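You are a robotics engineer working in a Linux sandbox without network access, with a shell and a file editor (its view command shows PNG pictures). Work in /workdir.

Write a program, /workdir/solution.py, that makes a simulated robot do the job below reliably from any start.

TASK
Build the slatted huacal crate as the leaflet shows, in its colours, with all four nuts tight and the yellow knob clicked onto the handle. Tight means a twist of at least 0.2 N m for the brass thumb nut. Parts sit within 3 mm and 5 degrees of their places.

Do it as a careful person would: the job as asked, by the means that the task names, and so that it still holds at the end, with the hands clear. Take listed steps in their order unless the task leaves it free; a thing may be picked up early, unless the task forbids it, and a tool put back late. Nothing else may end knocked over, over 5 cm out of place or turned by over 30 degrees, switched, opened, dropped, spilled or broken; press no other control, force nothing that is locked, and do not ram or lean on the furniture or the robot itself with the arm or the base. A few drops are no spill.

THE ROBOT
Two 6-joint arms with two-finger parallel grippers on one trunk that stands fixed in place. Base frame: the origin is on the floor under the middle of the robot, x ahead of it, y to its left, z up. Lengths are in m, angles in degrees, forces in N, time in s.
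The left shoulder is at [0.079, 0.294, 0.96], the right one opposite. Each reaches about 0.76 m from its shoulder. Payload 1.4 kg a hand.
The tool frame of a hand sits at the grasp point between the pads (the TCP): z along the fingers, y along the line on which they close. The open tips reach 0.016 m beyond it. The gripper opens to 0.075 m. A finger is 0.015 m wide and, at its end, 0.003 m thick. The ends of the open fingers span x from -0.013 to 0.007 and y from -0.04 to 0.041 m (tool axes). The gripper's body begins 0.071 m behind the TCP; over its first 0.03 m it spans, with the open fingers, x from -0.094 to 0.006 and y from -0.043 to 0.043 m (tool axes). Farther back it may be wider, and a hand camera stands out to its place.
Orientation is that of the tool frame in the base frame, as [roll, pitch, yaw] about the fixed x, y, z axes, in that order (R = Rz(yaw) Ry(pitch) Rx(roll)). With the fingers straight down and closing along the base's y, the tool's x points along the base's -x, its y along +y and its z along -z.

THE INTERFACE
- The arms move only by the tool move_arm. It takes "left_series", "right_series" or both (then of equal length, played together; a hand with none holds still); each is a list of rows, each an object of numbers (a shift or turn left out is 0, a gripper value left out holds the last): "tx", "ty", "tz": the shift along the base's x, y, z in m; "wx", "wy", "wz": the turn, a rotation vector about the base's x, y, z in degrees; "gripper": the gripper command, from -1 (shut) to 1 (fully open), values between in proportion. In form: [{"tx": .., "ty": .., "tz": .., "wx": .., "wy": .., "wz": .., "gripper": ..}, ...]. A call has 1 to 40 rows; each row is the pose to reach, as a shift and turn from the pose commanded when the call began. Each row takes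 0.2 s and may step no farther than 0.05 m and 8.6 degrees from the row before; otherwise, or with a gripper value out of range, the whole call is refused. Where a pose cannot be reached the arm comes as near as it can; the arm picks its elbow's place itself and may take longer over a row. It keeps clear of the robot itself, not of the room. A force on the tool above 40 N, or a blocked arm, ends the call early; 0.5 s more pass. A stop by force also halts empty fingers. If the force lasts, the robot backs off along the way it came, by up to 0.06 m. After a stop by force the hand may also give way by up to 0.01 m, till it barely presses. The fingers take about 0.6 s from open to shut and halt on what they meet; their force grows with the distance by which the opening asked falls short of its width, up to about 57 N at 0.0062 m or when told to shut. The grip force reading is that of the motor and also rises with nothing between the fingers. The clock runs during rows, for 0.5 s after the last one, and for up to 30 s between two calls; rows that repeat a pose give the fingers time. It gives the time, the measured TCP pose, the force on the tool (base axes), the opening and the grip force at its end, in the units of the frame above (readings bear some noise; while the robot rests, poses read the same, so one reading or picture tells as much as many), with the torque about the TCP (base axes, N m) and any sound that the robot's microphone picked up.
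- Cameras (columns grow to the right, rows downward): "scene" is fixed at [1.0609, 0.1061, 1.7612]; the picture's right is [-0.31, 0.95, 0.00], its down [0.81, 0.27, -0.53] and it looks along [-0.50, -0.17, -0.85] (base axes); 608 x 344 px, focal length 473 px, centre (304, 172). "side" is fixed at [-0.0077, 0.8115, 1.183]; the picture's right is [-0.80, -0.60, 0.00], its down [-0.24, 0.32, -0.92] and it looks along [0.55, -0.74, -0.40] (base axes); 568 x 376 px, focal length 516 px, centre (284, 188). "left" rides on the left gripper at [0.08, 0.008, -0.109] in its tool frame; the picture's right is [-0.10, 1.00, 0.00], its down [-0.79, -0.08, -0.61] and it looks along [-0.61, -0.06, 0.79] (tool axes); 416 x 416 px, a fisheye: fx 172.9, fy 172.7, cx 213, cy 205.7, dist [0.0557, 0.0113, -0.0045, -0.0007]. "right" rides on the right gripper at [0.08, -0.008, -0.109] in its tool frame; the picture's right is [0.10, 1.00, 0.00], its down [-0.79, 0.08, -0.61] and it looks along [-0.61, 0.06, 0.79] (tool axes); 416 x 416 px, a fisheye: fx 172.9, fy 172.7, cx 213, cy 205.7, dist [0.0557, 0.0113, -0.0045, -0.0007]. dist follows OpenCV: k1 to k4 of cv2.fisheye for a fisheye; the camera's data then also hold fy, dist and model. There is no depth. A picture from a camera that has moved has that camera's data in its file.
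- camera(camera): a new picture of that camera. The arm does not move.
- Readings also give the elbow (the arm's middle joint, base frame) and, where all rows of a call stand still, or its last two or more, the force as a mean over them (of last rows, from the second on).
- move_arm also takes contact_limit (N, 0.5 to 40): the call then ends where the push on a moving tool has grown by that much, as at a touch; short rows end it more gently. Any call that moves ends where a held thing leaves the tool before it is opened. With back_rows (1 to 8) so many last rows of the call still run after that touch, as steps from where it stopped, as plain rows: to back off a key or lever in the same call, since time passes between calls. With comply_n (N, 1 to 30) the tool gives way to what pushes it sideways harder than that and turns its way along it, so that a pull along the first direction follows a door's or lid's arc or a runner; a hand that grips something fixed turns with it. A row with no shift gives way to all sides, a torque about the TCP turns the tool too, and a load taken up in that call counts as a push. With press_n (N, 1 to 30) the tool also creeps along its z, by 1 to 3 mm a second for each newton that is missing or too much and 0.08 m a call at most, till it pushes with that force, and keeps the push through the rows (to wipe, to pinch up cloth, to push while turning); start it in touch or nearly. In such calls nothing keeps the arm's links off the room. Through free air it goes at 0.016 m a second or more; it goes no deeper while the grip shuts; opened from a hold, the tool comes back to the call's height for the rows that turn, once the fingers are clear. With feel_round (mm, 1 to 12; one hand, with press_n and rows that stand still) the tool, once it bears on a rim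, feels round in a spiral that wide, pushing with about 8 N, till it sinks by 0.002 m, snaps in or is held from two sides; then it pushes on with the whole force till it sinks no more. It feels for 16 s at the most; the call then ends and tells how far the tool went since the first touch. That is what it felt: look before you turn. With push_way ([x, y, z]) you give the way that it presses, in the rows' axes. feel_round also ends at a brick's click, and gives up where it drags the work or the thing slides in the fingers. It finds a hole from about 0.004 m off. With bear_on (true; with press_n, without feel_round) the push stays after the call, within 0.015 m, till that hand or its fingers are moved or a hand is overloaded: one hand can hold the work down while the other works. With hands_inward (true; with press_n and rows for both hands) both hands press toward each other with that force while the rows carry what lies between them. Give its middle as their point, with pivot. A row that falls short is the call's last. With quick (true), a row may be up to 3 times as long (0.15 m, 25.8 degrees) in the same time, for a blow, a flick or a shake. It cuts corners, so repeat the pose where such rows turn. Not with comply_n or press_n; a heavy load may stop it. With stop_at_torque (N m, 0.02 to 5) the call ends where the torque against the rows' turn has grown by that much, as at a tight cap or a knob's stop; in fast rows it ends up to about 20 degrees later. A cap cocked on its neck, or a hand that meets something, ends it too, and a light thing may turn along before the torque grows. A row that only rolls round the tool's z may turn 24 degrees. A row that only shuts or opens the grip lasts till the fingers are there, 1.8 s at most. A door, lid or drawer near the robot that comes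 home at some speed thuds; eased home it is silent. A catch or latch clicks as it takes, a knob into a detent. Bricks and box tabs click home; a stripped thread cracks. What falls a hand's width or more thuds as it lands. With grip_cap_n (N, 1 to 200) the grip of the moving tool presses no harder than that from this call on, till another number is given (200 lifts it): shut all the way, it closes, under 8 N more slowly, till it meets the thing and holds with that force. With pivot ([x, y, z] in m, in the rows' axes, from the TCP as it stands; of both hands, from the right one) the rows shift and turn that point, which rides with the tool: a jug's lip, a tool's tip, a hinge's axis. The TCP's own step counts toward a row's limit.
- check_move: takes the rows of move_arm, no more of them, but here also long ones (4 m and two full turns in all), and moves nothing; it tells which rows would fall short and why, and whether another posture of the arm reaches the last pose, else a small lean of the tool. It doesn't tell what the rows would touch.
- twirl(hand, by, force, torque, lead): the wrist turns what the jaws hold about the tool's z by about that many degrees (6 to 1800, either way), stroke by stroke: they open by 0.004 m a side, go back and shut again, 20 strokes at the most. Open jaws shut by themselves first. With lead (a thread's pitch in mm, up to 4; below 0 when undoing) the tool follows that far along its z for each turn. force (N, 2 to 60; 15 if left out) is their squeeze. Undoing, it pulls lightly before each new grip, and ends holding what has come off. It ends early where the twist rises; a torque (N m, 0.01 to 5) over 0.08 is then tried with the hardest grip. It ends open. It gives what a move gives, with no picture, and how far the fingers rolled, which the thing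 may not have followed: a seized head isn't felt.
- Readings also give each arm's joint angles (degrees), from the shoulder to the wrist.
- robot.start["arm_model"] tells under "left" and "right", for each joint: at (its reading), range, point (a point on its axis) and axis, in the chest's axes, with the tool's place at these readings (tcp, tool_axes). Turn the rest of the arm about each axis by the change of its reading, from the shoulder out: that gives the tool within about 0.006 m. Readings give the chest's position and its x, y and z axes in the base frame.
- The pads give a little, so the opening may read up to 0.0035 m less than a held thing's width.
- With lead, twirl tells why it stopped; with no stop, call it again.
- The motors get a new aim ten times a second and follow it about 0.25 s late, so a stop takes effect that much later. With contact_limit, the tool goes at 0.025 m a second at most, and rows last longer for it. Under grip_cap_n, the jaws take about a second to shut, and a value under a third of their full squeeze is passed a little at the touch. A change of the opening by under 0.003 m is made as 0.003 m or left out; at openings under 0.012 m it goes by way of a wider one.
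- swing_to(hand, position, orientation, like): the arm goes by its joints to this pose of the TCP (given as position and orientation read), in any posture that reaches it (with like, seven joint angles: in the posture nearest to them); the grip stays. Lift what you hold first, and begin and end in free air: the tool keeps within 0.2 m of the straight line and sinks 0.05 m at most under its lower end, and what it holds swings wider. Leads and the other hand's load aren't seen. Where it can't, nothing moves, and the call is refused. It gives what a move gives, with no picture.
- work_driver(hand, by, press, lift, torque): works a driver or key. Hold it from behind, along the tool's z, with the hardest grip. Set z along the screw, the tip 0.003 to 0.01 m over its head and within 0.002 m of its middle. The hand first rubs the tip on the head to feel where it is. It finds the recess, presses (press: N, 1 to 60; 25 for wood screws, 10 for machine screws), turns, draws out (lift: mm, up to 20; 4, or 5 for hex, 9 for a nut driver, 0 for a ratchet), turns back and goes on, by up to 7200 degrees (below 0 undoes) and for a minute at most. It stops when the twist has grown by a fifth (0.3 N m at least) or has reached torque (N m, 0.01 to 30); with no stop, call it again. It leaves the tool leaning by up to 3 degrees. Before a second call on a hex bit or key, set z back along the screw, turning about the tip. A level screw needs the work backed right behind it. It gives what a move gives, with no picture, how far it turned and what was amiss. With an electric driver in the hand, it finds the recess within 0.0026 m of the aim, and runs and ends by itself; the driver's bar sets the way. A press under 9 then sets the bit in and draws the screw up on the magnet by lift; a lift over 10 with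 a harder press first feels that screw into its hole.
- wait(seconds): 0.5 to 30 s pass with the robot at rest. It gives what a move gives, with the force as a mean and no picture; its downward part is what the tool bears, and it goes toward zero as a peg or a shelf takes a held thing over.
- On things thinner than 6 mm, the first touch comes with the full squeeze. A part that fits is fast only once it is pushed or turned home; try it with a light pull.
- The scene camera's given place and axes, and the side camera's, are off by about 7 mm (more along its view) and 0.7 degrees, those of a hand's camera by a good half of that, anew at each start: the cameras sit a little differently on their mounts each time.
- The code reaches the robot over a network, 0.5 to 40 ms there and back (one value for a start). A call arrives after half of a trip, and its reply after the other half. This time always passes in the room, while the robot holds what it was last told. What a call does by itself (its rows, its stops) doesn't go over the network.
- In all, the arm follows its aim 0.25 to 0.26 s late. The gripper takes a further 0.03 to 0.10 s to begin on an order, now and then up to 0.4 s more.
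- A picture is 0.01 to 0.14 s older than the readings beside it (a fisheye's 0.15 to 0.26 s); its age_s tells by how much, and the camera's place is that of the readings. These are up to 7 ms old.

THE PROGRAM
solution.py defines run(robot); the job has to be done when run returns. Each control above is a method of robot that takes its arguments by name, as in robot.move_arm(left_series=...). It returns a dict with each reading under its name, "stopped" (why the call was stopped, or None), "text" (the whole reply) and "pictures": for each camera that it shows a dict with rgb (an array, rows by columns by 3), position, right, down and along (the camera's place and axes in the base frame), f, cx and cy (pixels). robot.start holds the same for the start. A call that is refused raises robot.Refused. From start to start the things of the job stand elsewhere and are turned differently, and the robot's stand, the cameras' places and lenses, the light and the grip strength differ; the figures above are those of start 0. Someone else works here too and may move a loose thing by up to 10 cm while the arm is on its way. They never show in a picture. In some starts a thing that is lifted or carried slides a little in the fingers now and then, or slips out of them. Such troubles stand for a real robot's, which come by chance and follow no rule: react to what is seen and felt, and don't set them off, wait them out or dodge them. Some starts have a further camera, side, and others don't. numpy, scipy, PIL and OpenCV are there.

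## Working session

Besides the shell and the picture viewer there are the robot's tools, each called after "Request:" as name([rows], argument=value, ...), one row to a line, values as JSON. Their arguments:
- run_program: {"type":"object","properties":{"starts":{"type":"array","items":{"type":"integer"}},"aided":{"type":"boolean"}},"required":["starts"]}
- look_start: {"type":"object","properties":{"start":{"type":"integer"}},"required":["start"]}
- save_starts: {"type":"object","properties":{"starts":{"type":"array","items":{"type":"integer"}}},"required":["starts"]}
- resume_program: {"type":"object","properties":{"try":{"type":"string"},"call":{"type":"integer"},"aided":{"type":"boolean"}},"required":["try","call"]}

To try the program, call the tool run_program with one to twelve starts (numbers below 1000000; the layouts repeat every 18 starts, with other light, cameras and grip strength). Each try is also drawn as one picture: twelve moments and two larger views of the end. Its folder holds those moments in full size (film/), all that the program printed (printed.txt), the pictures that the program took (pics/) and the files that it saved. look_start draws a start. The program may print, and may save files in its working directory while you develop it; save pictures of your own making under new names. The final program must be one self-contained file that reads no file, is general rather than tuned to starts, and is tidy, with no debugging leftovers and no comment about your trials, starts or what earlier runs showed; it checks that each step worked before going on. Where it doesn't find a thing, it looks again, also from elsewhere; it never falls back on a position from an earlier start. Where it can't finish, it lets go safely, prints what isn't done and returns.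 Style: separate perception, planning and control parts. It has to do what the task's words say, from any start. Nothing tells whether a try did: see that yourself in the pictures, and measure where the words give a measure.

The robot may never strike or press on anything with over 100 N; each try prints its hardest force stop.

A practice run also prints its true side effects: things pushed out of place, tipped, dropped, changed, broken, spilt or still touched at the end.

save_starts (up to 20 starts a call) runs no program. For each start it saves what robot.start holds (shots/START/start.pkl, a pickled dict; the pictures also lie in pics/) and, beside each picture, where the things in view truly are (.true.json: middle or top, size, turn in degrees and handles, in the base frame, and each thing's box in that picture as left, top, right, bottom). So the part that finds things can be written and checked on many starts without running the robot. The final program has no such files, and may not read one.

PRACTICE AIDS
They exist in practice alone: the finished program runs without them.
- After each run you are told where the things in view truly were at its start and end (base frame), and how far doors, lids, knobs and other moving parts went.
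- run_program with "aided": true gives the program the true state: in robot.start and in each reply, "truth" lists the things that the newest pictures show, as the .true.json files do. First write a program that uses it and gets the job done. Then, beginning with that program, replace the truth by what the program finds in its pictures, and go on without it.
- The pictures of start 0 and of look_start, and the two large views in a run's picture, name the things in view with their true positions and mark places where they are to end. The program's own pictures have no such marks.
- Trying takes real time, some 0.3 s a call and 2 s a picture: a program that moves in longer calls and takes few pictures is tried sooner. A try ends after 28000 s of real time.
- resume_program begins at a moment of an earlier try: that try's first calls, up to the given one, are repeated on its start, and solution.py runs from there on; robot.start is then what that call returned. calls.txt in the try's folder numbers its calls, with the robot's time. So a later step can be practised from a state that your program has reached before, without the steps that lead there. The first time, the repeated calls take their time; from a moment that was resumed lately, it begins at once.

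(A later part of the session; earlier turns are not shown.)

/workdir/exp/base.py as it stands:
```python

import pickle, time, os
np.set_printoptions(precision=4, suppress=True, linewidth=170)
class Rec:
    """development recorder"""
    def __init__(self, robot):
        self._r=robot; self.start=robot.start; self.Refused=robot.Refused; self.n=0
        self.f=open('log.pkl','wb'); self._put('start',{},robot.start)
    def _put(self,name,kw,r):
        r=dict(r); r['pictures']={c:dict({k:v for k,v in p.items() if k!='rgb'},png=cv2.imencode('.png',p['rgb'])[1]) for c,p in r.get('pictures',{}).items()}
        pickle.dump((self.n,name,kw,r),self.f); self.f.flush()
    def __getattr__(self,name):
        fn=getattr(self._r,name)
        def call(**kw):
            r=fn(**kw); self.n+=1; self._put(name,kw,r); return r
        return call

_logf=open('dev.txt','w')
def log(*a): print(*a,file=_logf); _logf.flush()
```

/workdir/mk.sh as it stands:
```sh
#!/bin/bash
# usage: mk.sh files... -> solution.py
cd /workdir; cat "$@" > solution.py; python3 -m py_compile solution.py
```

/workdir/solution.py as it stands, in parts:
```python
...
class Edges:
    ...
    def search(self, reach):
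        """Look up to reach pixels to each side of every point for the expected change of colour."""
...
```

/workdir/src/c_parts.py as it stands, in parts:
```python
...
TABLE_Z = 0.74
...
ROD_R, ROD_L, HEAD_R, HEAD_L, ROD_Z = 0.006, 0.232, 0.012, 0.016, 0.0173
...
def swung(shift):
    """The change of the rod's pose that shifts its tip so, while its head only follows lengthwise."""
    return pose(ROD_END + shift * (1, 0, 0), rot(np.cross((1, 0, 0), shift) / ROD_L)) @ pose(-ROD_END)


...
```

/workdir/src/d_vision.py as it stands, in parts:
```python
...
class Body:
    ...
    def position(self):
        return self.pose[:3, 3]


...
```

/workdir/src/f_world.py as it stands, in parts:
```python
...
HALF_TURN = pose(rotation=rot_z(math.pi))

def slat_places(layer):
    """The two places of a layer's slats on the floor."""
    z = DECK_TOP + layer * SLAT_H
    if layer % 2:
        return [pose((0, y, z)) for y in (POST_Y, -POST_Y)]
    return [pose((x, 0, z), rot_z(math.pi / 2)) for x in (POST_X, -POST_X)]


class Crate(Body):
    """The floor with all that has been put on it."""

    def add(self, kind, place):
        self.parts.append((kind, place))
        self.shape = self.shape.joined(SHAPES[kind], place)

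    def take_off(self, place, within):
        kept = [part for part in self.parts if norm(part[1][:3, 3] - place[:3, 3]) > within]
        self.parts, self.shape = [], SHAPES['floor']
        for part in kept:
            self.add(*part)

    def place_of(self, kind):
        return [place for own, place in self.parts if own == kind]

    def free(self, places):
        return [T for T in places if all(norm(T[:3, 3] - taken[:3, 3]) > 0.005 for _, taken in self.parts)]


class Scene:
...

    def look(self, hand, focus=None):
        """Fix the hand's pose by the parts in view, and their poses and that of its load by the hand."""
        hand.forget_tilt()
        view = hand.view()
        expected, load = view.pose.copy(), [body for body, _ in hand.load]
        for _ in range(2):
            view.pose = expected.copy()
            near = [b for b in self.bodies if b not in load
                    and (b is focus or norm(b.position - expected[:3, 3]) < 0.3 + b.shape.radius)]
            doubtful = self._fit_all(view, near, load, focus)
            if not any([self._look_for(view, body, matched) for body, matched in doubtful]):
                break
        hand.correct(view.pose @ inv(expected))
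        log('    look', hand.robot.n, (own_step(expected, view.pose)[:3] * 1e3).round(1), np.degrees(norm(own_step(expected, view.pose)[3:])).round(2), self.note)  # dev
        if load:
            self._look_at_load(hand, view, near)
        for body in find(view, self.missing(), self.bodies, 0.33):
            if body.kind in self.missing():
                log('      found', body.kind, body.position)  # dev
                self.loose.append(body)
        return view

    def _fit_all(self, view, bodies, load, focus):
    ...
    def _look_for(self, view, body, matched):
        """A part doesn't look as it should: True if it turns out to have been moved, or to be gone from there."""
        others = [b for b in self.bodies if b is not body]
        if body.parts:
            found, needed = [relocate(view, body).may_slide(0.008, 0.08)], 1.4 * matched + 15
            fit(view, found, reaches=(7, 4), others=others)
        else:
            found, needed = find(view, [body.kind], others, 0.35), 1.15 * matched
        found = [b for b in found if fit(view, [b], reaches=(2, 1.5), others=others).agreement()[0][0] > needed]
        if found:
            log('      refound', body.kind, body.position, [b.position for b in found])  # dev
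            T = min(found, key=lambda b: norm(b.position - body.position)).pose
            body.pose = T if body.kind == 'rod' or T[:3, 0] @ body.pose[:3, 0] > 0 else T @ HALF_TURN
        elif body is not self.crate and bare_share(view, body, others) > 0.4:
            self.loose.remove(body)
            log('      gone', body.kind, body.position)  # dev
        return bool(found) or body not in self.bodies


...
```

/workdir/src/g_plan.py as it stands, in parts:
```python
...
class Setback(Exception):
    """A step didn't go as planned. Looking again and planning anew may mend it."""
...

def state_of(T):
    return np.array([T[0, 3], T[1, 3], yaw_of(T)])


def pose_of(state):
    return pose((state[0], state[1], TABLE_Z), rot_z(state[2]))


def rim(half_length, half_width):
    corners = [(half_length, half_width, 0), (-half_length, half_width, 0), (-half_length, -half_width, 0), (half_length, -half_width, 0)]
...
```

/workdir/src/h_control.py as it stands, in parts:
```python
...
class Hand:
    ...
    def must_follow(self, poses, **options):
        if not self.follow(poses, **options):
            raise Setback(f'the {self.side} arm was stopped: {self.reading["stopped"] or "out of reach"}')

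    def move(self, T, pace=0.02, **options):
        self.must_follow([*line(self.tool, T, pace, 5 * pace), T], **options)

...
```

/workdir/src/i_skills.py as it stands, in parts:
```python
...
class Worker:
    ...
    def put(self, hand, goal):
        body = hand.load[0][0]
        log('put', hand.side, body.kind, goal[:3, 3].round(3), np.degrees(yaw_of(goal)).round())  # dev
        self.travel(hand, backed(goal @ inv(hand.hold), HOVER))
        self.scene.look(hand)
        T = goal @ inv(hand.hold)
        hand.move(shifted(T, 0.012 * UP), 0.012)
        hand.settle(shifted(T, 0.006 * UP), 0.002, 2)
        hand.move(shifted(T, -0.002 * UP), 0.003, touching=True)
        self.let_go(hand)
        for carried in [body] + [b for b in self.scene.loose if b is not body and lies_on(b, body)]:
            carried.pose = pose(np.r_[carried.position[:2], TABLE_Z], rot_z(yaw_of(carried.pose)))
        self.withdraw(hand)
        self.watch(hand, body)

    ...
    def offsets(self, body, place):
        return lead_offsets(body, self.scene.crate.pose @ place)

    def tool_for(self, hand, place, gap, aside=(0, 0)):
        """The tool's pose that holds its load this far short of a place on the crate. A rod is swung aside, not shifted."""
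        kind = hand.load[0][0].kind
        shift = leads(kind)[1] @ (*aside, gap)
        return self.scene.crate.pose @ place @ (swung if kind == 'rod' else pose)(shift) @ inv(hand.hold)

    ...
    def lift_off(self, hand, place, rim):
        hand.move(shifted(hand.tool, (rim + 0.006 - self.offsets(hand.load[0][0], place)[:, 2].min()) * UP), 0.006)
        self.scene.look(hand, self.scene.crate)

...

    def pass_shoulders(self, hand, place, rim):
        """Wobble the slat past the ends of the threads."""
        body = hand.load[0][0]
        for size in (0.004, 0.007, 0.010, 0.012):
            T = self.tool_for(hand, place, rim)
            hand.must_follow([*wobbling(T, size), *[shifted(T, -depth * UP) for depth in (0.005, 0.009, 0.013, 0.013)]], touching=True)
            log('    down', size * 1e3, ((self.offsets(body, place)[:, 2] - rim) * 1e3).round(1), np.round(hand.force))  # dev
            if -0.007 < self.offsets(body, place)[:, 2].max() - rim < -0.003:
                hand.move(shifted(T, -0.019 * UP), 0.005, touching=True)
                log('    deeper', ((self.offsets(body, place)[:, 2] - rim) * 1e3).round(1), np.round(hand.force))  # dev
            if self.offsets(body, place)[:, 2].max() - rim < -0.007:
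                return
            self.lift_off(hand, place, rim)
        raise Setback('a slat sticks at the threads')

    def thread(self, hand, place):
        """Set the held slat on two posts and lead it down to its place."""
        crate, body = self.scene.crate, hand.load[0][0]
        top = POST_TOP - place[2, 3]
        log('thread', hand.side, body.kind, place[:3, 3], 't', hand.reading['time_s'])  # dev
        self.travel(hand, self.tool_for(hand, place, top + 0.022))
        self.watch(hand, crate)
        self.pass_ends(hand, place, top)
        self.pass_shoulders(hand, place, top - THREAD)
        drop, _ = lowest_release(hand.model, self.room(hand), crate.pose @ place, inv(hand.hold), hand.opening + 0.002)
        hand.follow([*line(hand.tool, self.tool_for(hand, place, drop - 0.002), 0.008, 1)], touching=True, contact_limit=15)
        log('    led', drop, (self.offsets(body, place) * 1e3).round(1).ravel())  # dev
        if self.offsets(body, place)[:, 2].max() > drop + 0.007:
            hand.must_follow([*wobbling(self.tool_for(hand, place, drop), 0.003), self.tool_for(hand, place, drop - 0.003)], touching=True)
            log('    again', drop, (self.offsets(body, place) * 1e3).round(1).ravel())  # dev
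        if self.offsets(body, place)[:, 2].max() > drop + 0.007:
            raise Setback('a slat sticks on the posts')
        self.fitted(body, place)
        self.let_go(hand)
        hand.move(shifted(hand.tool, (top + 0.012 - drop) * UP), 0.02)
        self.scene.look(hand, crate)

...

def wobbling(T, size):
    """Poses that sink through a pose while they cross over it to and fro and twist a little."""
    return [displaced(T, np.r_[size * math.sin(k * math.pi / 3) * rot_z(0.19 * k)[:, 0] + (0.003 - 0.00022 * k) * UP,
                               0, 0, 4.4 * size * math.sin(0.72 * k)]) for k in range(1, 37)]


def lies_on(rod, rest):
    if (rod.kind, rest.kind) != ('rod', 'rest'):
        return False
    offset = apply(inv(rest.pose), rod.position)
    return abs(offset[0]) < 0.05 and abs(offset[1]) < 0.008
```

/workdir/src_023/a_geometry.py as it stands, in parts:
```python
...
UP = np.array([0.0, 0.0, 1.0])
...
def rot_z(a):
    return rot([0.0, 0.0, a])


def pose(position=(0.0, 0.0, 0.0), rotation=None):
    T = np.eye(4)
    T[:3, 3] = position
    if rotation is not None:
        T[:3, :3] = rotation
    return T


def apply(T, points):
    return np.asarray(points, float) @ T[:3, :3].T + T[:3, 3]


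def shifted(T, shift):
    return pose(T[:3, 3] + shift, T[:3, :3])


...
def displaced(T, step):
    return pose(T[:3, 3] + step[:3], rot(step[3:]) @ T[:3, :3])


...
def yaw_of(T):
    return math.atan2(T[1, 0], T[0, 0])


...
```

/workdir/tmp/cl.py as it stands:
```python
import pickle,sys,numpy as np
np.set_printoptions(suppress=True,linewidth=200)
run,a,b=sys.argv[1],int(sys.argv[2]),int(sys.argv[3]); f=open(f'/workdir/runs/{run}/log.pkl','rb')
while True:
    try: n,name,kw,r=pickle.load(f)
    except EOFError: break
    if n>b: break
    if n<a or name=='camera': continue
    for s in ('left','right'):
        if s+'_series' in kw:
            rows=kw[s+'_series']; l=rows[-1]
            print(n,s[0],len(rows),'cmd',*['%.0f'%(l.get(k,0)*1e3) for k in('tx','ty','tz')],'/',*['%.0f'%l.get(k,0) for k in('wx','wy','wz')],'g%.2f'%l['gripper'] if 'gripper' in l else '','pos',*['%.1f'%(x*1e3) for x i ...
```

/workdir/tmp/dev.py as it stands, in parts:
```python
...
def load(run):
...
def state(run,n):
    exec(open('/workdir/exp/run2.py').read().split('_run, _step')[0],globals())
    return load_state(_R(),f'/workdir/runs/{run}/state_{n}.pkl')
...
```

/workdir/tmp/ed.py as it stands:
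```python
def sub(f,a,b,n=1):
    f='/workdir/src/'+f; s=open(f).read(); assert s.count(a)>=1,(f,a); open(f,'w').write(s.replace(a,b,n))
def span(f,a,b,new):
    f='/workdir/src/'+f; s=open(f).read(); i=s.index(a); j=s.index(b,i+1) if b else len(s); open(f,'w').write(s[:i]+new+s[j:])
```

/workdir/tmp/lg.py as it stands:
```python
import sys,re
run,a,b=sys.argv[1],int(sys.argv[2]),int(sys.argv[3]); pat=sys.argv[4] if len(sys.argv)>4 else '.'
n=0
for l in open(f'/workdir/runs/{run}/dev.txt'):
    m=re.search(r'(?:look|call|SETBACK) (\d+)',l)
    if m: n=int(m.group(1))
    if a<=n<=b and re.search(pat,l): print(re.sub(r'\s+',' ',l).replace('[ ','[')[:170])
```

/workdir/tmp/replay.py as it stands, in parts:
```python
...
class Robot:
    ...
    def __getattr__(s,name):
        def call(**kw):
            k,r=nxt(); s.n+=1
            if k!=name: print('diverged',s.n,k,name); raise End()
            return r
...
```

```bash
cd /workdir && cat > tmp/rt.py <<'E'
import sys,glob,os,re,time
for r in sorted(sum((glob.glob(f'/workdir/runs/{a}*') for a in sys.argv[1:]),[])):
    t0=os.path.getmtime(r+'/solution.py'); S=sorted((int(re.search(r'state_(\d+)',f).group(1)),os.path.getmtime(f)) for f in glob.glob(r+'/state_*.pkl'))
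    if not S: continue
    pick=[S[0]]+[min(S,key=lambda s:abs(s[0]-k)) for k in (200,400,600,800,1200,1600) if k<S[-1][0]]+[S[-1]]
    print(os.path.basename(r),time.strftime('%H:%M',time.gmtime(t0)),' '.join('%d@%.0f'%(n,(t-t0)/60) for n,t in pick))
E
python3 tmp/rt.py 010 011 023 024 025 026
python3 - <<'E'
import glob,os,re
r='/workdir/runs/025_start35'
S=sorted((int(re.search(r'state_(\d+)',f).group(1)),os.path.getmtime(f)) for f in glob.glob(r+'/state_*.pkl'))
txt=open(r+'/dev.txt').read().split('== step call ')
info={}
for b in txt[1:]:
    h=b.split('\n')[0].split(); info[int(h[0])]=(float(h[4]),' / '.join(' '.join(l.split()[:3]) for l in b.split('\n')[1:] if l and l[0]!=' ')[:70],b.count('    look'))
for (a,ta),(b,tb) in zip(S,S[1:]):
    if a in info and b in info: print(a,'calls',b-a,'pics',info[a][2],'sim %.0f real %.0f ratio %.1f'%(info[b][0]-info[a][0],tb-ta,(tb-ta)/max(1,info[b][0]-info[a][0])),info[a][1])
E
```

```text
010_start0 08:43 28@1 180@5 380@10 572@17
010_start1 08:43 28@1 219@6 310@9
010_start11 08:43 28@1 184@5 369@10
010_start9 08:43 28@1 188@5 437@13 437@13
011_start0 09:02 28@1 202@5 397@11 582@20 728@26
011_start1 09:02 28@1 198@4 380@10 611@23 611@23
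011_start9 09:02 28@1 200@5 398@11 603@19 729@28
023_start10 15:32 28@1 217@4 399@9 614@17 792@28 1037@40
023_start12 15:32 28@1 203@4 383@8 585@13 789@23 1176@44 1686@78 1878@92
023_start13 15:31 28@1 194@4 411@9 596@17 791@30 1179@57 1354@60
023_start16 15:31 28@1 193@4 405@8 572@12 771@17 1136@27
023_start17 15:32 28@1 203@4 422@9 644@15 833@20 836@21
023_start2 15:32 28@1 192@4 396@8 597@14 827@22 1200@50 1607@99 1945@138
023_start3 15:31 28@1 196@4 392@9 551@14 811@32 1218@61 1602@102 1795@126
023_start5 15:31 28@1 193@4 367@8 607@16 783@27 1181@53 1603@93 1781@111
023_start7 15:32 28@1 192@4 391@7 574@14 799@25 1170@52 1673@115 2103@166
024_start17 19:12 28@1 200@4 416@9 599@21 797@29 1224@59 1564@87 2070@149
024_start2 19:12 28@1 196@4 388@8 609@16 823@35 1159@64 1607@117 1726@123
025_start21 22:38 28@1 183@4 387@9 652@17 806@27 1196@56 1638@83 1862@96
025_start23 22:38 28@1 216@4 390@10 608@19 821@36 1207@65 1605@108 1853@125
025_start35 22:38 28@1 195@4 385@9 600@17 812@30 1182@70 1571@106
026_start23 00:52 729@24 729@24 729@24 729@24 729@24 1155@90 1368@127
28 calls 24 pics 4 sim 44 real 37 ratio 0.8 pick right rest / put right rest
52 calls 22 pics 4 sim 29 real 21 ratio 0.7 pick right nut / put right nut
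74 calls 22 pics 4 sim 25 real 19 ratio 0.8 pick left nut / put left nut
96 calls 21 pics 4 sim 23 real 18 ratio 0.8 pick left white / put left white
117 calls 21 pics 4 sim 25 real 22 ratio 0.9 pick left red / put left red
138 calls 16 pics 3 sim 23 real 18 ratio 0.8 pull right [
154 calls 14 pics 3 sim 18 real 12 ratio 0.7 pull right [
168 calls 13 pics 3 sim 14 real 10 ratio 0.7 pull right [
181 calls 14 pics 3 sim 19 real 12 ratio 0.6 pull left [0.414
195 calls 26 pics 6 sim 44 real 30 ratio 0.7 pick right short / thread right short
221 calls 27 pics 6 sim 44 real 35 ratio 0.8 pick right short / thread right short
248 calls 33 pics 7 sim 52 real 41 ratio 0.8 pick left red / thread left red
281 calls 36 pics 9 sim 69 real 112 ratio 1.6 pick left red / thread left red / SETBACK 317 a
317 calls 8 pics 2 sim 10 real 8 ratio 0.8 put left red
325 calls 28 pics 6 sim 40 real 40 ratio 1.0 pick left red / thread left red
353 calls 32 pics 7 sim 50 real 43 ratio 0.9 pick right short / thread right short
385 calls 36 pics 8 sim 55 real 52 ratio 1.0 pick right short / thread right short
421 calls 29 pics 6 sim 47 real 52 ratio 1.1 pick left white / thread left white
450 calls 56 pics 13 sim 98 real 244 ratio 2.5 pick left white / thread left white / SETBACK 506 a
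506 calls 8 pics 2 sim 10 real 10 ratio 1.0 put left white
514 calls 28 pics 6 sim 39 real 55 ratio 1.4 pick left white / thread left white
542 calls 31 pics 6 sim 49 real 62 ratio 1.3 pick right short / thread right short
573 calls 13 pics 3 sim 18 real 13 ratio 0.7 drag right short
586 calls 11 pics 2 sim 14 real 10 ratio 0.7 drag right short / SETBACK 596 the
597 calls 3 pics 1 sim 4 real 4 ratio 0.9 drag right short / SETBACK 599 the
600 calls 26 pics 6 sim 40 real 61 ratio 1.5 pick right short / thread right short
626 calls 30 pics 6 sim 46 real 59 ratio 1.3 pick left green / thread left green
656 calls 39 pics 9 sim 68 real 186 ratio 2.8 pick left green / thread left green
695 calls 36 pics 8 sim 52 real 79 ratio 1.5 pick right blue / thread right blue
731 calls 40 pics 9 sim 74 real 301 ratio 4.1 pick right blue / thread right blue
771 calls 41 pics 6 sim 61 real 118 ratio 1.9 pick right nut / nut right [-0.095
812 calls 91 pics 12 sim 165 real 537 ratio 3.3 run down right
903 calls 33 pics 5 sim 52 real 117 ratio 2.3 pick left nut / nut left [0.095
936 calls 88 pics 12 sim 159 real 689 ratio 4.3 run down left
1024 calls 32 pics 5 sim 47 real 105 ratio 2.2 pick left nut / nut left [
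1056 calls 87 pics 12 sim 164 real 820 ratio 5.0 run down left
1143 calls 39 pics 5 sim 62 real 115 ratio 1.9 pick left nut / nut left [-0.095
1182 calls 95 pics 12 sim 182 real 881 ratio 4.9 run down right
1277 calls 58 pics 10 sim 70 real 429 ratio 6.1 hold right 0.0329 / tighten left [0.095 / tighten left [
1335 calls 58 pics 10 sim 74 real 347 ratio 4.7 hold left 0.0333 / tighten right [-0.095 / tighten right [-0.095
1393 calls 60 pics 16 sim 82 real 271 ratio 3.3 pick right rod / rod right t / hold left 0.0333
1453 calls 25 pics 4 sim 38 real 33 ratio 0.9 pick right knob / put right knob
1478 calls 46 pics 8 sim 68 real 148 ratio 2.2 pick left knob / knob left t
1524 calls 18 pics 3 sim 24 real 40 ratio 1.7 crate right [
1542 calls 26 pics 4 sim 37 real 28 ratio 0.7 pick right rest / put right rest
```

```bash
cd /workdir && python3 - <<'E'
exec(open('/workdir/tmp/ed.py').read())
span('i_skills.py','''    def pass_shoulders(''','''    def thread(''','''    def pass_shoulders(self, hand, place, rim):
        """Press the slat on the shoulders below the threads and wobble it till it is past them."""
        body = hand.load[0][0]
        for round_ in range(9):
            if round_ in (3, 6):
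                self.lift_off(hand, place, rim)
            T = self.tool_for(hand, place, rim - 0.011)
            hand.must_follow([*wobbling(T, 0.008, round_), *[shifted(T, -0.005 * UP)] * 3], touching=True)
            log('    down', round_, ((self.offsets(body, place)[:, 2] - rim) * 1e3).round(1), np.round(hand.force))  # dev
            if -0.007 < self.offsets(body, place)[:, 2].max() - rim < -0.003:
                hand.move(shifted(T, -0.01 * UP), 0.005, touching=True)
                log('    deeper', ((self.offsets(body, place)[:, 2] - rim) * 1e3).round(1), np.round(hand.force))  # dev
            if self.offsets(body, place)[:, 2].max() - rim < -0.007:
                return
        raise Setback('a slat sticks at the threads')

''')
sub('i_skills.py','''[*wobbling(self.tool_for(hand, place, drop), 0.003), self.tool_for(hand, place, drop - 0.003)]''','''wobbling(self.tool_for(hand, place, drop - 0.004), 0.005)''')
span('i_skills.py','''def wobbling(''','''def lies_on''','''def wobbling(T, size, round_=0):
    """Poses that cross over a pose to and fro and twist a little, in a way that changes from round to round."""
    phases = (np.arange(1, 17) + 16 * round_) * math.pi / 4
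    return [displaced(T, size * np.r_[math.sin(a) * rot_z(0.18 * a)[:, 0], 0, 0, 4.4 * math.sin(0.69 * a)]) for a in phases] + [T]


''')
E
grep -n "left the tool\|  lost\|gone\|refound\|  found" runs/02[345]_*/dev.txt | cut -c1-190; cat /sys/fs/cgroup/memory.max /sys/fs/cgroup/memory.peak 2>/dev/null; free -m; (/usr/bin/time -v timeout 100 python3 tmp/replay.py 025_start35 2>&1 | grep -i "maximum res") || true
```

```text
runs/023_start10/dev.txt:38:      refound floor [0.3693 0.0245 0.74  ] [array([0.3662, 0.0228, 0.74  ])]
runs/023_start10/dev.txt:123:      refound nut [0.2587 0.1877 0.74  ] [array([0.2565, 0.1854, 0.74  ])]
runs/023_start12/dev.txt:58:      refound floor [0.379  0.0219 0.74  ] [array([0.3842, 0.0233, 0.74  ])]
runs/023_start12/dev.txt:301:      refound short [0.6188 0.1678 0.74  ] [array([0.5788, 0.1342, 0.74  ])]
runs/023_start12/dev.txt:311:      refound floor [0.3885 0.0413 0.74  ] [array([0.3725, 0.025 , 0.74  ])]
runs/023_start12/dev.txt:758:      refound floor [0.3669 0.0091 0.74  ] [array([0.3665, 0.024 , 0.74  ])]
runs/023_start12/dev.txt:774:      refound knob [ 0.477  -0.1308  0.74  ] [array([ 0.4755, -0.1286,  0.74  ])]
runs/023_start12/dev.txt:840:SETBACK 1500 the right arm was stopped: stopped in row 17 (right hand): the held thing left the tool; the commanded pose is now the measured one
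runs/023_start12/dev.txt:841:  lost rod
runs/023_start12/dev.txt:849:      refound floor [0.3643 0.0317 0.74  ] [array([0.3788, 0.0515, 0.74  ])]
runs/023_start12/dev.txt:852:      found rod [ 0.4367 -0.1608  0.74  ]
runs/023_start12/dev.txt:981:      refound floor [0.3769 0.065  0.74  ] [array([0.3788, 0.0465, 0.74  ])]
runs/023_start12/dev.txt:1109:SETBACK 1853 the right arm was stopped: stopped in row 4 (right hand): the held thing left the tool; the commanded pose is now the measured one
runs/023_start12/dev.txt:1110:  lost rod
runs/023_start12/dev.txt:1118:      refound floor [0.3749 0.0561 0.74  ] [array([0.3833, 0.0688, 0.74  ])]
runs/023_start12/dev.txt:1121:      found rod [ 0.419 -0.083  0.74 ]
runs/023_start12/dev.txt:1123:      refound rod [ 0.4158 -0.0874  0.74  ] [array([ 0.3997, -0.1599,  0.74  ])]
runs/023_start13/dev.txt:35:      refound red [0.5068 0.2802 0.74  ] [array([0.4257, 0.2762, 0.74  ])]
runs/023_start13/dev.txt:131:      refound green [0.4088 0.2255 0.74  ] [array([0.4085, 0.2417, 0.74  ])]
runs/023_start13/dev.txt:132:      gone nut [0.3459 0.2819 0.74  ]
runs/023_start13/dev.txt:231:      found nut [0.4551 0.2164 0.74  ]
runs/023_start13/dev.txt:276:      gone nut [0.4555 0.2162 0.74  ]
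runs/023_start13/dev.txt:399:      found nut [0.4595 0.2281 0.74  ]
runs/023_start13/dev.txt:420:      refound nut [0.4595 0.2277 0.74  ] [array([0.4627, 0.2117, 0.74  ])]
runs/023_start13/dev.txt:516:      gone nut [0.4614 0.2096 0.74  ]
runs/023_start16/dev.txt:56:      refound floor [0.4971 0.1102 0.74  ] [array([0.4788, 0.1025, 0.74  ])]
runs/023_start16/dev.txt:63:      refound floor [0.4067 0.0355 0.74  ] [array([0.3943, 0.0484, 0.74  ])]
runs/023_start16/dev.txt:75:      refound short [0.3329 0.3368 0.74  ] [array([0.3469, 0.2901, 0.74  ])]
runs/023_start16/dev.txt:384:SETBACK 570 the left arm was stopped: stopped in row 4 (left hand): the held thing left the tool; the commanded pose is now the measured one
runs/023_start16/dev.txt:385:  lost white
runs/023_start16/dev.txt:394:      found white [0.5174 0.0632 0.74  ]
runs/023_start17/dev.txt:14:      refound nut [0.3   0.008 0.74 ] [array([ 0.3571, -0.0122,  0.74  ])]
runs/023_start17/dev.txt:67:      refound floor [0.3793 0.0319 0.74  ] [array([0.3687, 0.0371, 0.74  ])]
runs/023_start2/dev.txt:650:      refound nut [ 0.3192 -0.2401  0.74  ] [array([ 0.3194, -0.2386,  0.74  ])]
runs/023_start2/dev.txt:931:      refound floor [0.3554 0.0294 0.74  ] [array([0.379 , 0.0951, 0.74  ])]
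runs/023_start3/dev.txt:36:      refound short [ 0.5634 -0.0471  0.74  ] [array([ 0.5828, -0.0596,  0.74  ])]
runs/023_start3/dev.txt:309:      refound short [ 0.5635 -0.0714  0.74  ] [array([ 0.583 , -0.0736,  0.74  ])]
runs/023_start3/dev.txt:903:      refound knob [ 0.3611 -0.1568  0.74  ] [array([ 0.3633, -0.1548,  0.74  ])]
runs/023_start3/dev.txt:1118:      refound floor [0.372 0.049 0.74 ] [array([0.3685, 0.0145, 0.74  ])]
runs/023_start3/dev.txt:1129:      refound floor [0.3659 0.0195 0.74  ] [array([0.3887, 0.015 , 0.74  ])]
runs/023_start3/dev.txt:1135:      refound floor [0.3909 0.0188 0.74  ] [array([0.3681, 0.0133, 0.74  ])]
runs/023_start5/dev.txt:25:      refound knob [ 0.4018 -0.1652  0.74  ] [array([ 0.4027, -0.1716,  0.74  ])]
runs/023_start5/dev.txt:53:      refound floor [0.3734 0.0279 0.74  ] [array([0.3736, 0.0282, 0.74  ])]
runs/023_start5/dev.txt:337:      refound floor [0.3665 0.0513 0.74  ] [array([0.3679, 0.0335, 0.74  ])]
runs/023_start5/dev.txt:599:      refound knob [ 0.4015 -0.1683  0.74  ] [array([ 0.399 , -0.1654,  0.74  ])]
runs/023_start5/dev.txt:655:      refound knob [ 0.4007 -0.1678  0.74  ] [array([ 0.3984, -0.1646,  0.74  ])]
runs/023_start5/dev.txt:680:      refound knob [ 0.3963 -0.1677  0.74  ] [array([ 0.3997, -0.1645,  0.74  ])]
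runs/023_start7/dev.txt:144:      gone red [0.6246 0.1207 0.74  ]
runs/023_start7/dev.txt:155:      found red [0.5622 0.0741 0.74  ]
runs/023_start7/dev.txt:1013:      refound floor [0.3648 0.0516 0.74  ] [array([0.3735, 0.0686, 0.74  ])]
runs/023_start7/dev.txt:1093:      refound knob [ 0.3915 -0.2752  0.74  ] [array([ 0.3906, -0.2701,  0.74  ])]
runs/023_start7/dev.txt:1112:      refound knob [ 0.3906 -0.2706  0.74  ] [array([ 0.3931, -0.2694,  0.74  ])]
runs/023_start7/dev.txt:1116:      refound knob [ 0.3929 -0.2696  0.74  ] [array([ 0.3899, -0.2732,  0.74  ])]
runs/023_start7/dev.txt:1167:      refound knob [ 0.3897 -0.2731  0.74  ] [array([ 0.3871, -0.2729,  0.74  ])]
runs/023_start7/dev.txt:1171:      refound knob [ 0.3875 -0.273   0.74  ] [array([ 0.3887, -0.2744,  0.74  ])]
runs/023_start7/dev.txt:1178:      refound knob [ 0.3883 -0.2744  0.74  ] [array([ 0.3889, -0.2697,  0.74  ])]
runs/023_start7/dev.txt:1191:      refound knob [ 0.3893 -0.27    0.74  ] [array([ 0.3886, -0.2749,  0.74  ])]
runs/023_start7/dev.txt:1250:      refound knob [ 0.3886 -0.2749  0.74  ] [array([ 0.3911, -0.2716,  0.74  ])]
runs/023_start7/dev.txt:1264:      refound knob [ 0.3906 -0.2715  0.74  ] [array([ 0.3887, -0.2742,  0.74  ])]
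runs/024_start17/dev.txt:391:      refound short [ 0.5436 -0.5318  0.74  ] [array([ 0.5406, -0.5406,  0.74  ])]
runs/024_start17/dev.txt:398:      refound short [ 0.5334 -0.5196  0.74  ] [array([ 0.5307, -0.5315,  0.74  ])]
runs/024_start17/dev.txt:1048:SETBACK 2059 the right arm was stopped: stopped in row 5 (left hand): the held thing left the tool; the commanded pose is now the measured one
runs/024_start2/dev.txt:23:      gone nut [ 0.2939 -0.0522  0.74  ]
runs/024_start2/dev.txt:29:      found nut [ 0.3519 -0.0906  0.74  ]
runs/024_start2/dev.txt:338:      refound short [ 0.6208 -0.6151  0.74  ] [array([ 0.6387, -0.6137,  0.74  ])]
runs/025_start21/dev.txt:35:      refound short [ 0.5553 -0.0587  0.74  ] [array([ 0.584 , -0.0759,  0.74  ])]
runs/025_start21/dev.txt:42:      refound floor [0.3988 0.0118 0.74  ] [array([0.4073, 0.0126, 0.74  ])]
runs/025_start21/dev.txt:831:      refound knob [ 0.3587 -0.1604  0.74  ] [array([ 0.3572, -0.1581,  0.74  ])]
runs/025_start21/dev.txt:857:      refound knob [ 0.3576 -0.1583  0.74  ] [array([ 0.3598, -0.1579,  0.74  ])]
runs/025_start23/dev.txt:57:      refound floor [0.3739 0.0211 0.74  ] [array([0.3794, 0.0229, 0.74  ])]
runs/025_start23/dev.txt:68:      refound short [ 0.3889 -0.4712  0.74  ] [array([ 0.3957, -0.4877,  0.74  ])]
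runs/025_start23/dev.txt:73:      refound short [ 0.4025 -0.4849  0.74  ] [array([ 0.4164, -0.5204,  0.74  ])]
runs/025_start23/dev.txt:820:      refound knob [ 0.4037 -0.1663  0.74  ] [array([ 0.3978, -0.1684,  0.74  ])]
runs/025_start23/dev.txt:869:      refound knob [ 0.4043 -0.1682  0.74  ] [array([ 0.3977, -0.1658,  0.74  ])]
runs/025_start23/dev.txt:895:      refound knob [ 0.3937 -0.1695  0.74  ] [array([ 0.3969, -0.1678,  0.74  ])]
runs/025_start23/dev.txt:920:      refound knob [ 0.3961 -0.1671  0.74  ] [array([ 0.4014, -0.1641,  0.74  ])]
runs/025_start35/dev.txt:357:      refound short [ 0.5416 -0.5327  0.74  ] [array([ 0.5387, -0.5421,  0.74  ])]
runs/025_start35/dev.txt:367:      refound short [ 0.5386 -0.5393  0.74  ] [array([ 0.5251, -0.5316,  0.74  ])]
runs/025_start35/dev.txt:588:      refound nut [0.3077 0.2374 0.74  ] [array([0.3163, 0.2341, 0.74  ])]
runs/025_start35/dev.txt:596:      refound floor [0.3778 0.024  0.74  ] [array([0.3601, 0.0291, 0.74  ])]
runs/025_start35/dev.txt:597:      refound nut [0.3222 0.2359 0.74  ] [array([0.3057, 0.2382, 0.74  ])]
runs/025_start35/dev.txt:598:      refound nut [0.3105 0.1877 0.74  ] [array([0.2993, 0.1911, 0.74  ])]
               total        used        free      shared  buff/cache   available
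Mem:            3984         311        3706          13         182        3673
Swap:              0           0           0
```

```bash
cd /workdir && sed 's/^pickle.dump(out.*/import resource; print(resource.getrusage(resource.RUSAGE_SELF).ru_maxrss\/1024,"MB peak")/' tmp/replay.py | sed 's/^            k,r=nxt(); s.n+=1/            k,r=nxt(); s.n+=1\n            if s.n%100==30: print(s.n,[l.split()[1] for l in open("\/proc\/self\/status") if l[:5] in("VmRSS","VmHWM")],flush=True)/' > tmp/replay_m.py; timeout 200 python3 tmp/replay_m.py 025_start35 | tail -22; python3 tmp/lg.py 023_start16 545 600 | cut -c1-140 | head -50; python3 tmp/cl.py 023_start16 560 575
```

```text
130 ['169624', '169536']
230 ['170036', '170036']
Setback: a slat sticks at the threads
330 ['170140', '170140']
430 ['170944', '170944']
Setback: a slat sticks at the threads
530 ['211652', '178140']
Setback: the right arm was stopped: stopped in row 9 (right hand): the force on the tool passed its limit at 40 N (the readings are from after the stop); the commanded pose is now the measured one
Setback: the short part is not where it was
630 ['211652', '179124']
730 ['211652', '179168']
830 ['211652', '179568']
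930 ['211652', '200140']
1030 ['211652', '200344']
1130 ['211652', '200412']
1230 ['211652', '204088']
1330 ['211652', '204204']
1430 ['211652', '204276']
1530 ['213404', '195956']
The crate is built.
calls 1571
208.40234375 MB peak
 look 546 [-0. 0. 0.] 0.01 *flo230/409 
 load 83/89 83/89 [-0. 0. -0.] [-0. -0. 0.] 
 over [-0.1 -0.5 -0. -0.1 -0.5 -0.2] 
SETBACK 546 a slat would not go on the posts 
== step 17 call 547 cpu 35 t 767.3 
put left white [0.52 0.06 0.74] -90.0 
 look 549 [0.3 -0.4 0.7] 0.36 flo266/665 
 load 81/90 81/90 [0. 0.1 -0.1] [0. 0. 0.] 
 look 556 [0. -0.3 0.8] 0.17 flo245/617 *whi113/117 
== step 18 call 556 cpu 36 t 777.4 
pick left white [0.522 0.061 0.74 ] grasp -0.005 18.0 True t 777.4 
 look 558 [-0. 0.5 -0.4] 0.05 flo276/635 *whi130/136 
 look 561 [0.1 -0.7 -0.1] 0.2 flo240/528 *whi130/136 
 at [0.6 -0.1 1. ] 
 width 0.0211 0.022 
thread left white [0. -0.062 0.057] t 789.5 
SETBACK 570 the left arm was stopped: stopped in row 4 (left hand): the held thing left the tool; the commanded pose is now the measured one
 lost white 
== step 19 call 572 cpu 36 t 792.7 
 look 575 [-0.5 0.5 -0.4] 0.3 flo0/0 nut11/49 
 look 577 [0.2 0.9 -0.7] 0.06 
 look 579 [0.3 0.5 -1.7] 0.42 
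 look 581 [-1.1 -0.8 -1.1] 0.37 
 look 583 [-0.8 0.3 -0. ] 0.31 flo0/0 
 look 585 [0.2 -0.4 -0.5] 0.34 flo0/0 
 look 587 [-0.5 -0.3 -0.1] 0.29 flo251/344 
 found white [0.5174 0.0632 0.74 ] 
pick left white [0.517 0.063 0.74 ] grasp 0.005 18.0 True t 811.3 
 look 589 [-0.3 -0.6 0.4] 0.26 flo281/635 *whi135/136 
 look 592 [0.1 -0.2 -0. ] 0.09 flo233/515 *whi131/136 
 at [0.3 -0.6 0.7] 
 width 0.0211 0.022 
thread left white [0. -0.062 0.057] t 825.5 
560 l 2 cmd -3 -0 -7 / 0 1 0  pos 515.9 74.4 779.8 yaw 91.2 F 3 -2 -1 T 0.01 -0.01 -0.03 w 38.1 
562 l 2 cmd -1 -3 -3 / 0 0 -0  pos 514.1 72.2 776.3 yaw 91.1 F -1 1 2 T 0.05 -0.03 0.05 w 38.1 
563 l 4 cmd 0 -3 -15 / 0 -0 0  pos 513.8 68.1 763.1 yaw 91.4 F 0 -1 -1 T -0.01 0.03 -0.02 w 38.1 
564 l 2 cmd 1 0 -3 / -0 0 -0  pos 514.0 67.7 757.9 yaw 91.5 F -1 0 0 T 0.0 0.02 -0.01 w 38.1 
565 l 2 cmd 0 1 1 / -0 -0 -0  pos 514.5 68.9 757.9 yaw 91.4 F 1 -1 1 T 0.0 -0.02 0.04 w 38.1 
566 l 1 cmd 0 0 0 / 0 0 0 g-1.00 pos 514.8 68.1 757.9 yaw 91.4 F 1 0 1 T 0.01 0.01 0.01 w 21.1 
567 l 2 cmd 0 0 0 / 0 0 0  pos 514.8 68.1 757.9 yaw 91.4 F 1 1 1 T -0.01 0.03 -0.03 w 21.1 
568 l 4 cmd 0 -0 16 / 0 -0 0  pos 512.4 69.7 765.6 yaw 91.6 F 5 -1 -2 T 0.01 0.01 -0.02 w 21.1 
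569 l 3 cmd -1 5 27 / 0 0 -0  pos 510.7 72.9 791.5 yaw 91.7 F 1 -1 -0 T -0.03 0.0 0.01 w 21.1 
570 l 9 cmd -83 -21 112 / -0 -1 -0  pos 512.8 73.8 869.3 yaw 91.6 F -1 1 -1 T -0.06 -0.05 0.0 w 0.0 stopped in row 4 (left hand): the held thing left the tool; the comman
571 l 1 cmd 0 0 0 / 0 0 0 g-0.71 pos 512.9 73.6 869.1 yaw 91.6 F -1 0 -0 T 0.01 0.01 0.02 w 10.9 
572 l 3 cmd 0 3 18 / 0 -0 0  pos 511.4 75.7 886.4 yaw 91.7 F -2 1 -0 T -0.01 0.0 0.04 w 10.9 
573 l 20 cmd -186 374 64 / 4 12 164  pos 327.6 450.6 949.2 yaw -104.2 F 2 1 0 T -0.05 0.03 0.01 w 10.9 
574 l 1 cmd 0 -0 0 / 0 -0 0  pos 327.7 450.3 949.0 yaw -104.3 F 1 0 1 T -0.06 0.02 -0.02 w 10.9 
```

```bash
cd /workdir && python3 - <<'E'
exec(open('/workdir/tmp/ed.py').read())
span('i_skills.py','''

def lies_on''',None,'')
sub('f_world.py','''class Crate(Body):''','''def lies_on(rod, rest):
    if (rod.kind, rest.kind) != ('rod', 'rest'):
        return False
    offset = apply(inv(rest.pose), rod.position)
    return abs(offset[0]) < 0.05 and abs(offset[1]) < 0.008


class Crate(Body):''')
sub('f_world.py','''    def look(self, hand, focus=None):''','''    def lay(self, body):
        """Take a part to lie on the table; the rod lies lower and aslant unless it is on its rest."""
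        body.pose = pose_of(state_of(body.pose))
        if body.kind == 'rod' and not any(lies_on(body, other) for other in self.loose):
            body.pose = shifted(body.pose @ swung((ROD_R - HEAD_R) * UP), (HEAD_R - ROD_Z) * UP)

    def look(self, hand, focus=None):''')
sub('f_world.py','''                self.loose.append(body)
''','''                self.loose.append(body)
                self.lay(body)
''')
sub('f_world.py','''else T @ HALF_TURN
        elif''','''else T @ HALF_TURN
            self.lay(body)
        elif''')
sub('i_skills.py','''            carried.pose = pose(np.r_[carried.position[:2], TABLE_Z], rot_z(yaw_of(carried.pose)))
''','''            self.scene.lay(carried)
''')
sub('g_plan.py','''def state_of(T):
    return np.array([T[0, 3], T[1, 3], yaw_of(T)])


def pose_of(state):
    return pose((state[0], state[1], TABLE_Z), rot_z(state[2]))


''','')
sub('f_world.py','''def slat_places(layer):''','''def state_of(T):
    return np.array([T[0, 3], T[1, 3], yaw_of(T)])


def pose_of(state):
    return pose((state[0], state[1], TABLE_Z), rot_z(state[2]))


def slat_places(layer):''')
E
tail -8 src/i_skills.py; ./bld.sh; timeout 500 python3 tmp/mock.py 0 1 2>&1 | cut -c1-700; cat exp/e13.py
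```

```text
    log('    eased %.1f' % (1e3 * (difference(hand.tool, starts[0]) - difference(helper.tool, starts[1]))[:3] @ along), hand.force, helper.force)  # dev
    return snapped


def wobbling(T, size, round_=0):
    """Poses that cross over a pose to and fro and twist a little, in a way that changes from round to round."""
    phases = (np.arange(1, 17) + 16 * round_) * math.pi / 4
    return [displaced(T, size * np.r_[math.sin(a) * rot_z(0.18 * a)[:, 0], 0, 0, 4.4 * math.sin(0.69 * a)]) for a in phases] + [T]
Traceback (most recent call last):
  File "/workdir/tmp/mock.py", line 49, in <module>
    if not J.step(): break
           ~~~~~~^^
  File "/workdir/src/j_job.py", line 255, in step
    action()
    ~~~~~~^^
  File "/workdir/src/j_job.py", line 201, in add_rod
    self.worker.insert_rod(*taken)
    ~~~~~~~~~~~~~~~~~~~~~~^^^^^^^^
  File "/workdir/src/i_skills.py", line 379, in insert_rod
    aim = ((0.0015 * UP - tip_shift(self.watch(hand, crate), body)) @ leads('rod')[1])[:2]
                          ~~~~~~~~~^^^^^^^^^^^^^^^^^^^^^^^^^^^^^^^
  File "/workdir/src/d_vision.py", line 353, in tip_shift
    matched, shown = fit(view, [tip], reaches=(4, 2.5, 1.5, 1.5), edge_type=Silhouette).agreement()
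                     ~~~^^^^^^^^^^^^^^^^^^^^^^^^^^^^^^^^^^^^^^^^^^^^^^^^^^^^^^^^^^^^^^^
  File "/workdir/src/d_vision.py", line 303, in fit
    return fit_views([view], [bodies], np.diag(np.repeat(camera_doubt, 3) ** 2.0), reaches, others, edge_type)[0]
           ~~~~~~~~~^^^^^^^^^^^^^^^^^^^^^^^^^^^^^^^^^^^^^^^^^^^^^^^^^^^^^^^^^^^^^^^^^^^^^^^^^^^^^^^^^^^^^^^^^^
  File "/workdir/src/d_vision.py", line 274, in fit_views
    priors = [m.pose.copy() for m in movers]
              ^^^^^^
AttributeError: 'NoneType' object has no attribute 'pose'
MOST_SETBACKS=4; MAXCALLS=2300; RESUME=None
```

```bash
cd /workdir; ls; wc -l src/*.py solution.py; cat bld.sh; cat exp/e13.py; ls runs | tail -20; nproc; free -m
```

```text
__pycache__
bench
bld.sh
exp
mk.sh
pics
runs
shots
solution.py
src
src_023
start0
tmp
tools_view.py
   102 src/a_geometry.py
    97 src/b_kinematics.py
   170 src/c_parts.py
   364 src/d_vision.py
   219 src/e_detect.py
   323 src/f_world.py
   437 src/g_plan.py
   157 src/h_control.py
   496 src/i_skills.py
   303 src/j_job.py
  2731 solution.py
  5399 total
#!/bin/bash
cd /workdir; ./mk.sh src/[a-j]_*.py exp/base.py exp/run2.py exp/${1:-e13}.py
MOST_SETBACKS=4; MAXCALLS=2300; RESUME=None
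018_start9
019_start9
020_start9
021_start9
022_start9
023_start10
023_start12
023_start13
023_start16
023_start17
023_start2
023_start3
023_start5
023_start7
024_start17
024_start2
025_start21
025_start23
025_start35
026_start23
2
               total        used        free      shared  buff/cache   available
Mem:            3984         351        3365          13         509        3633
Swap:              0           0           0
```

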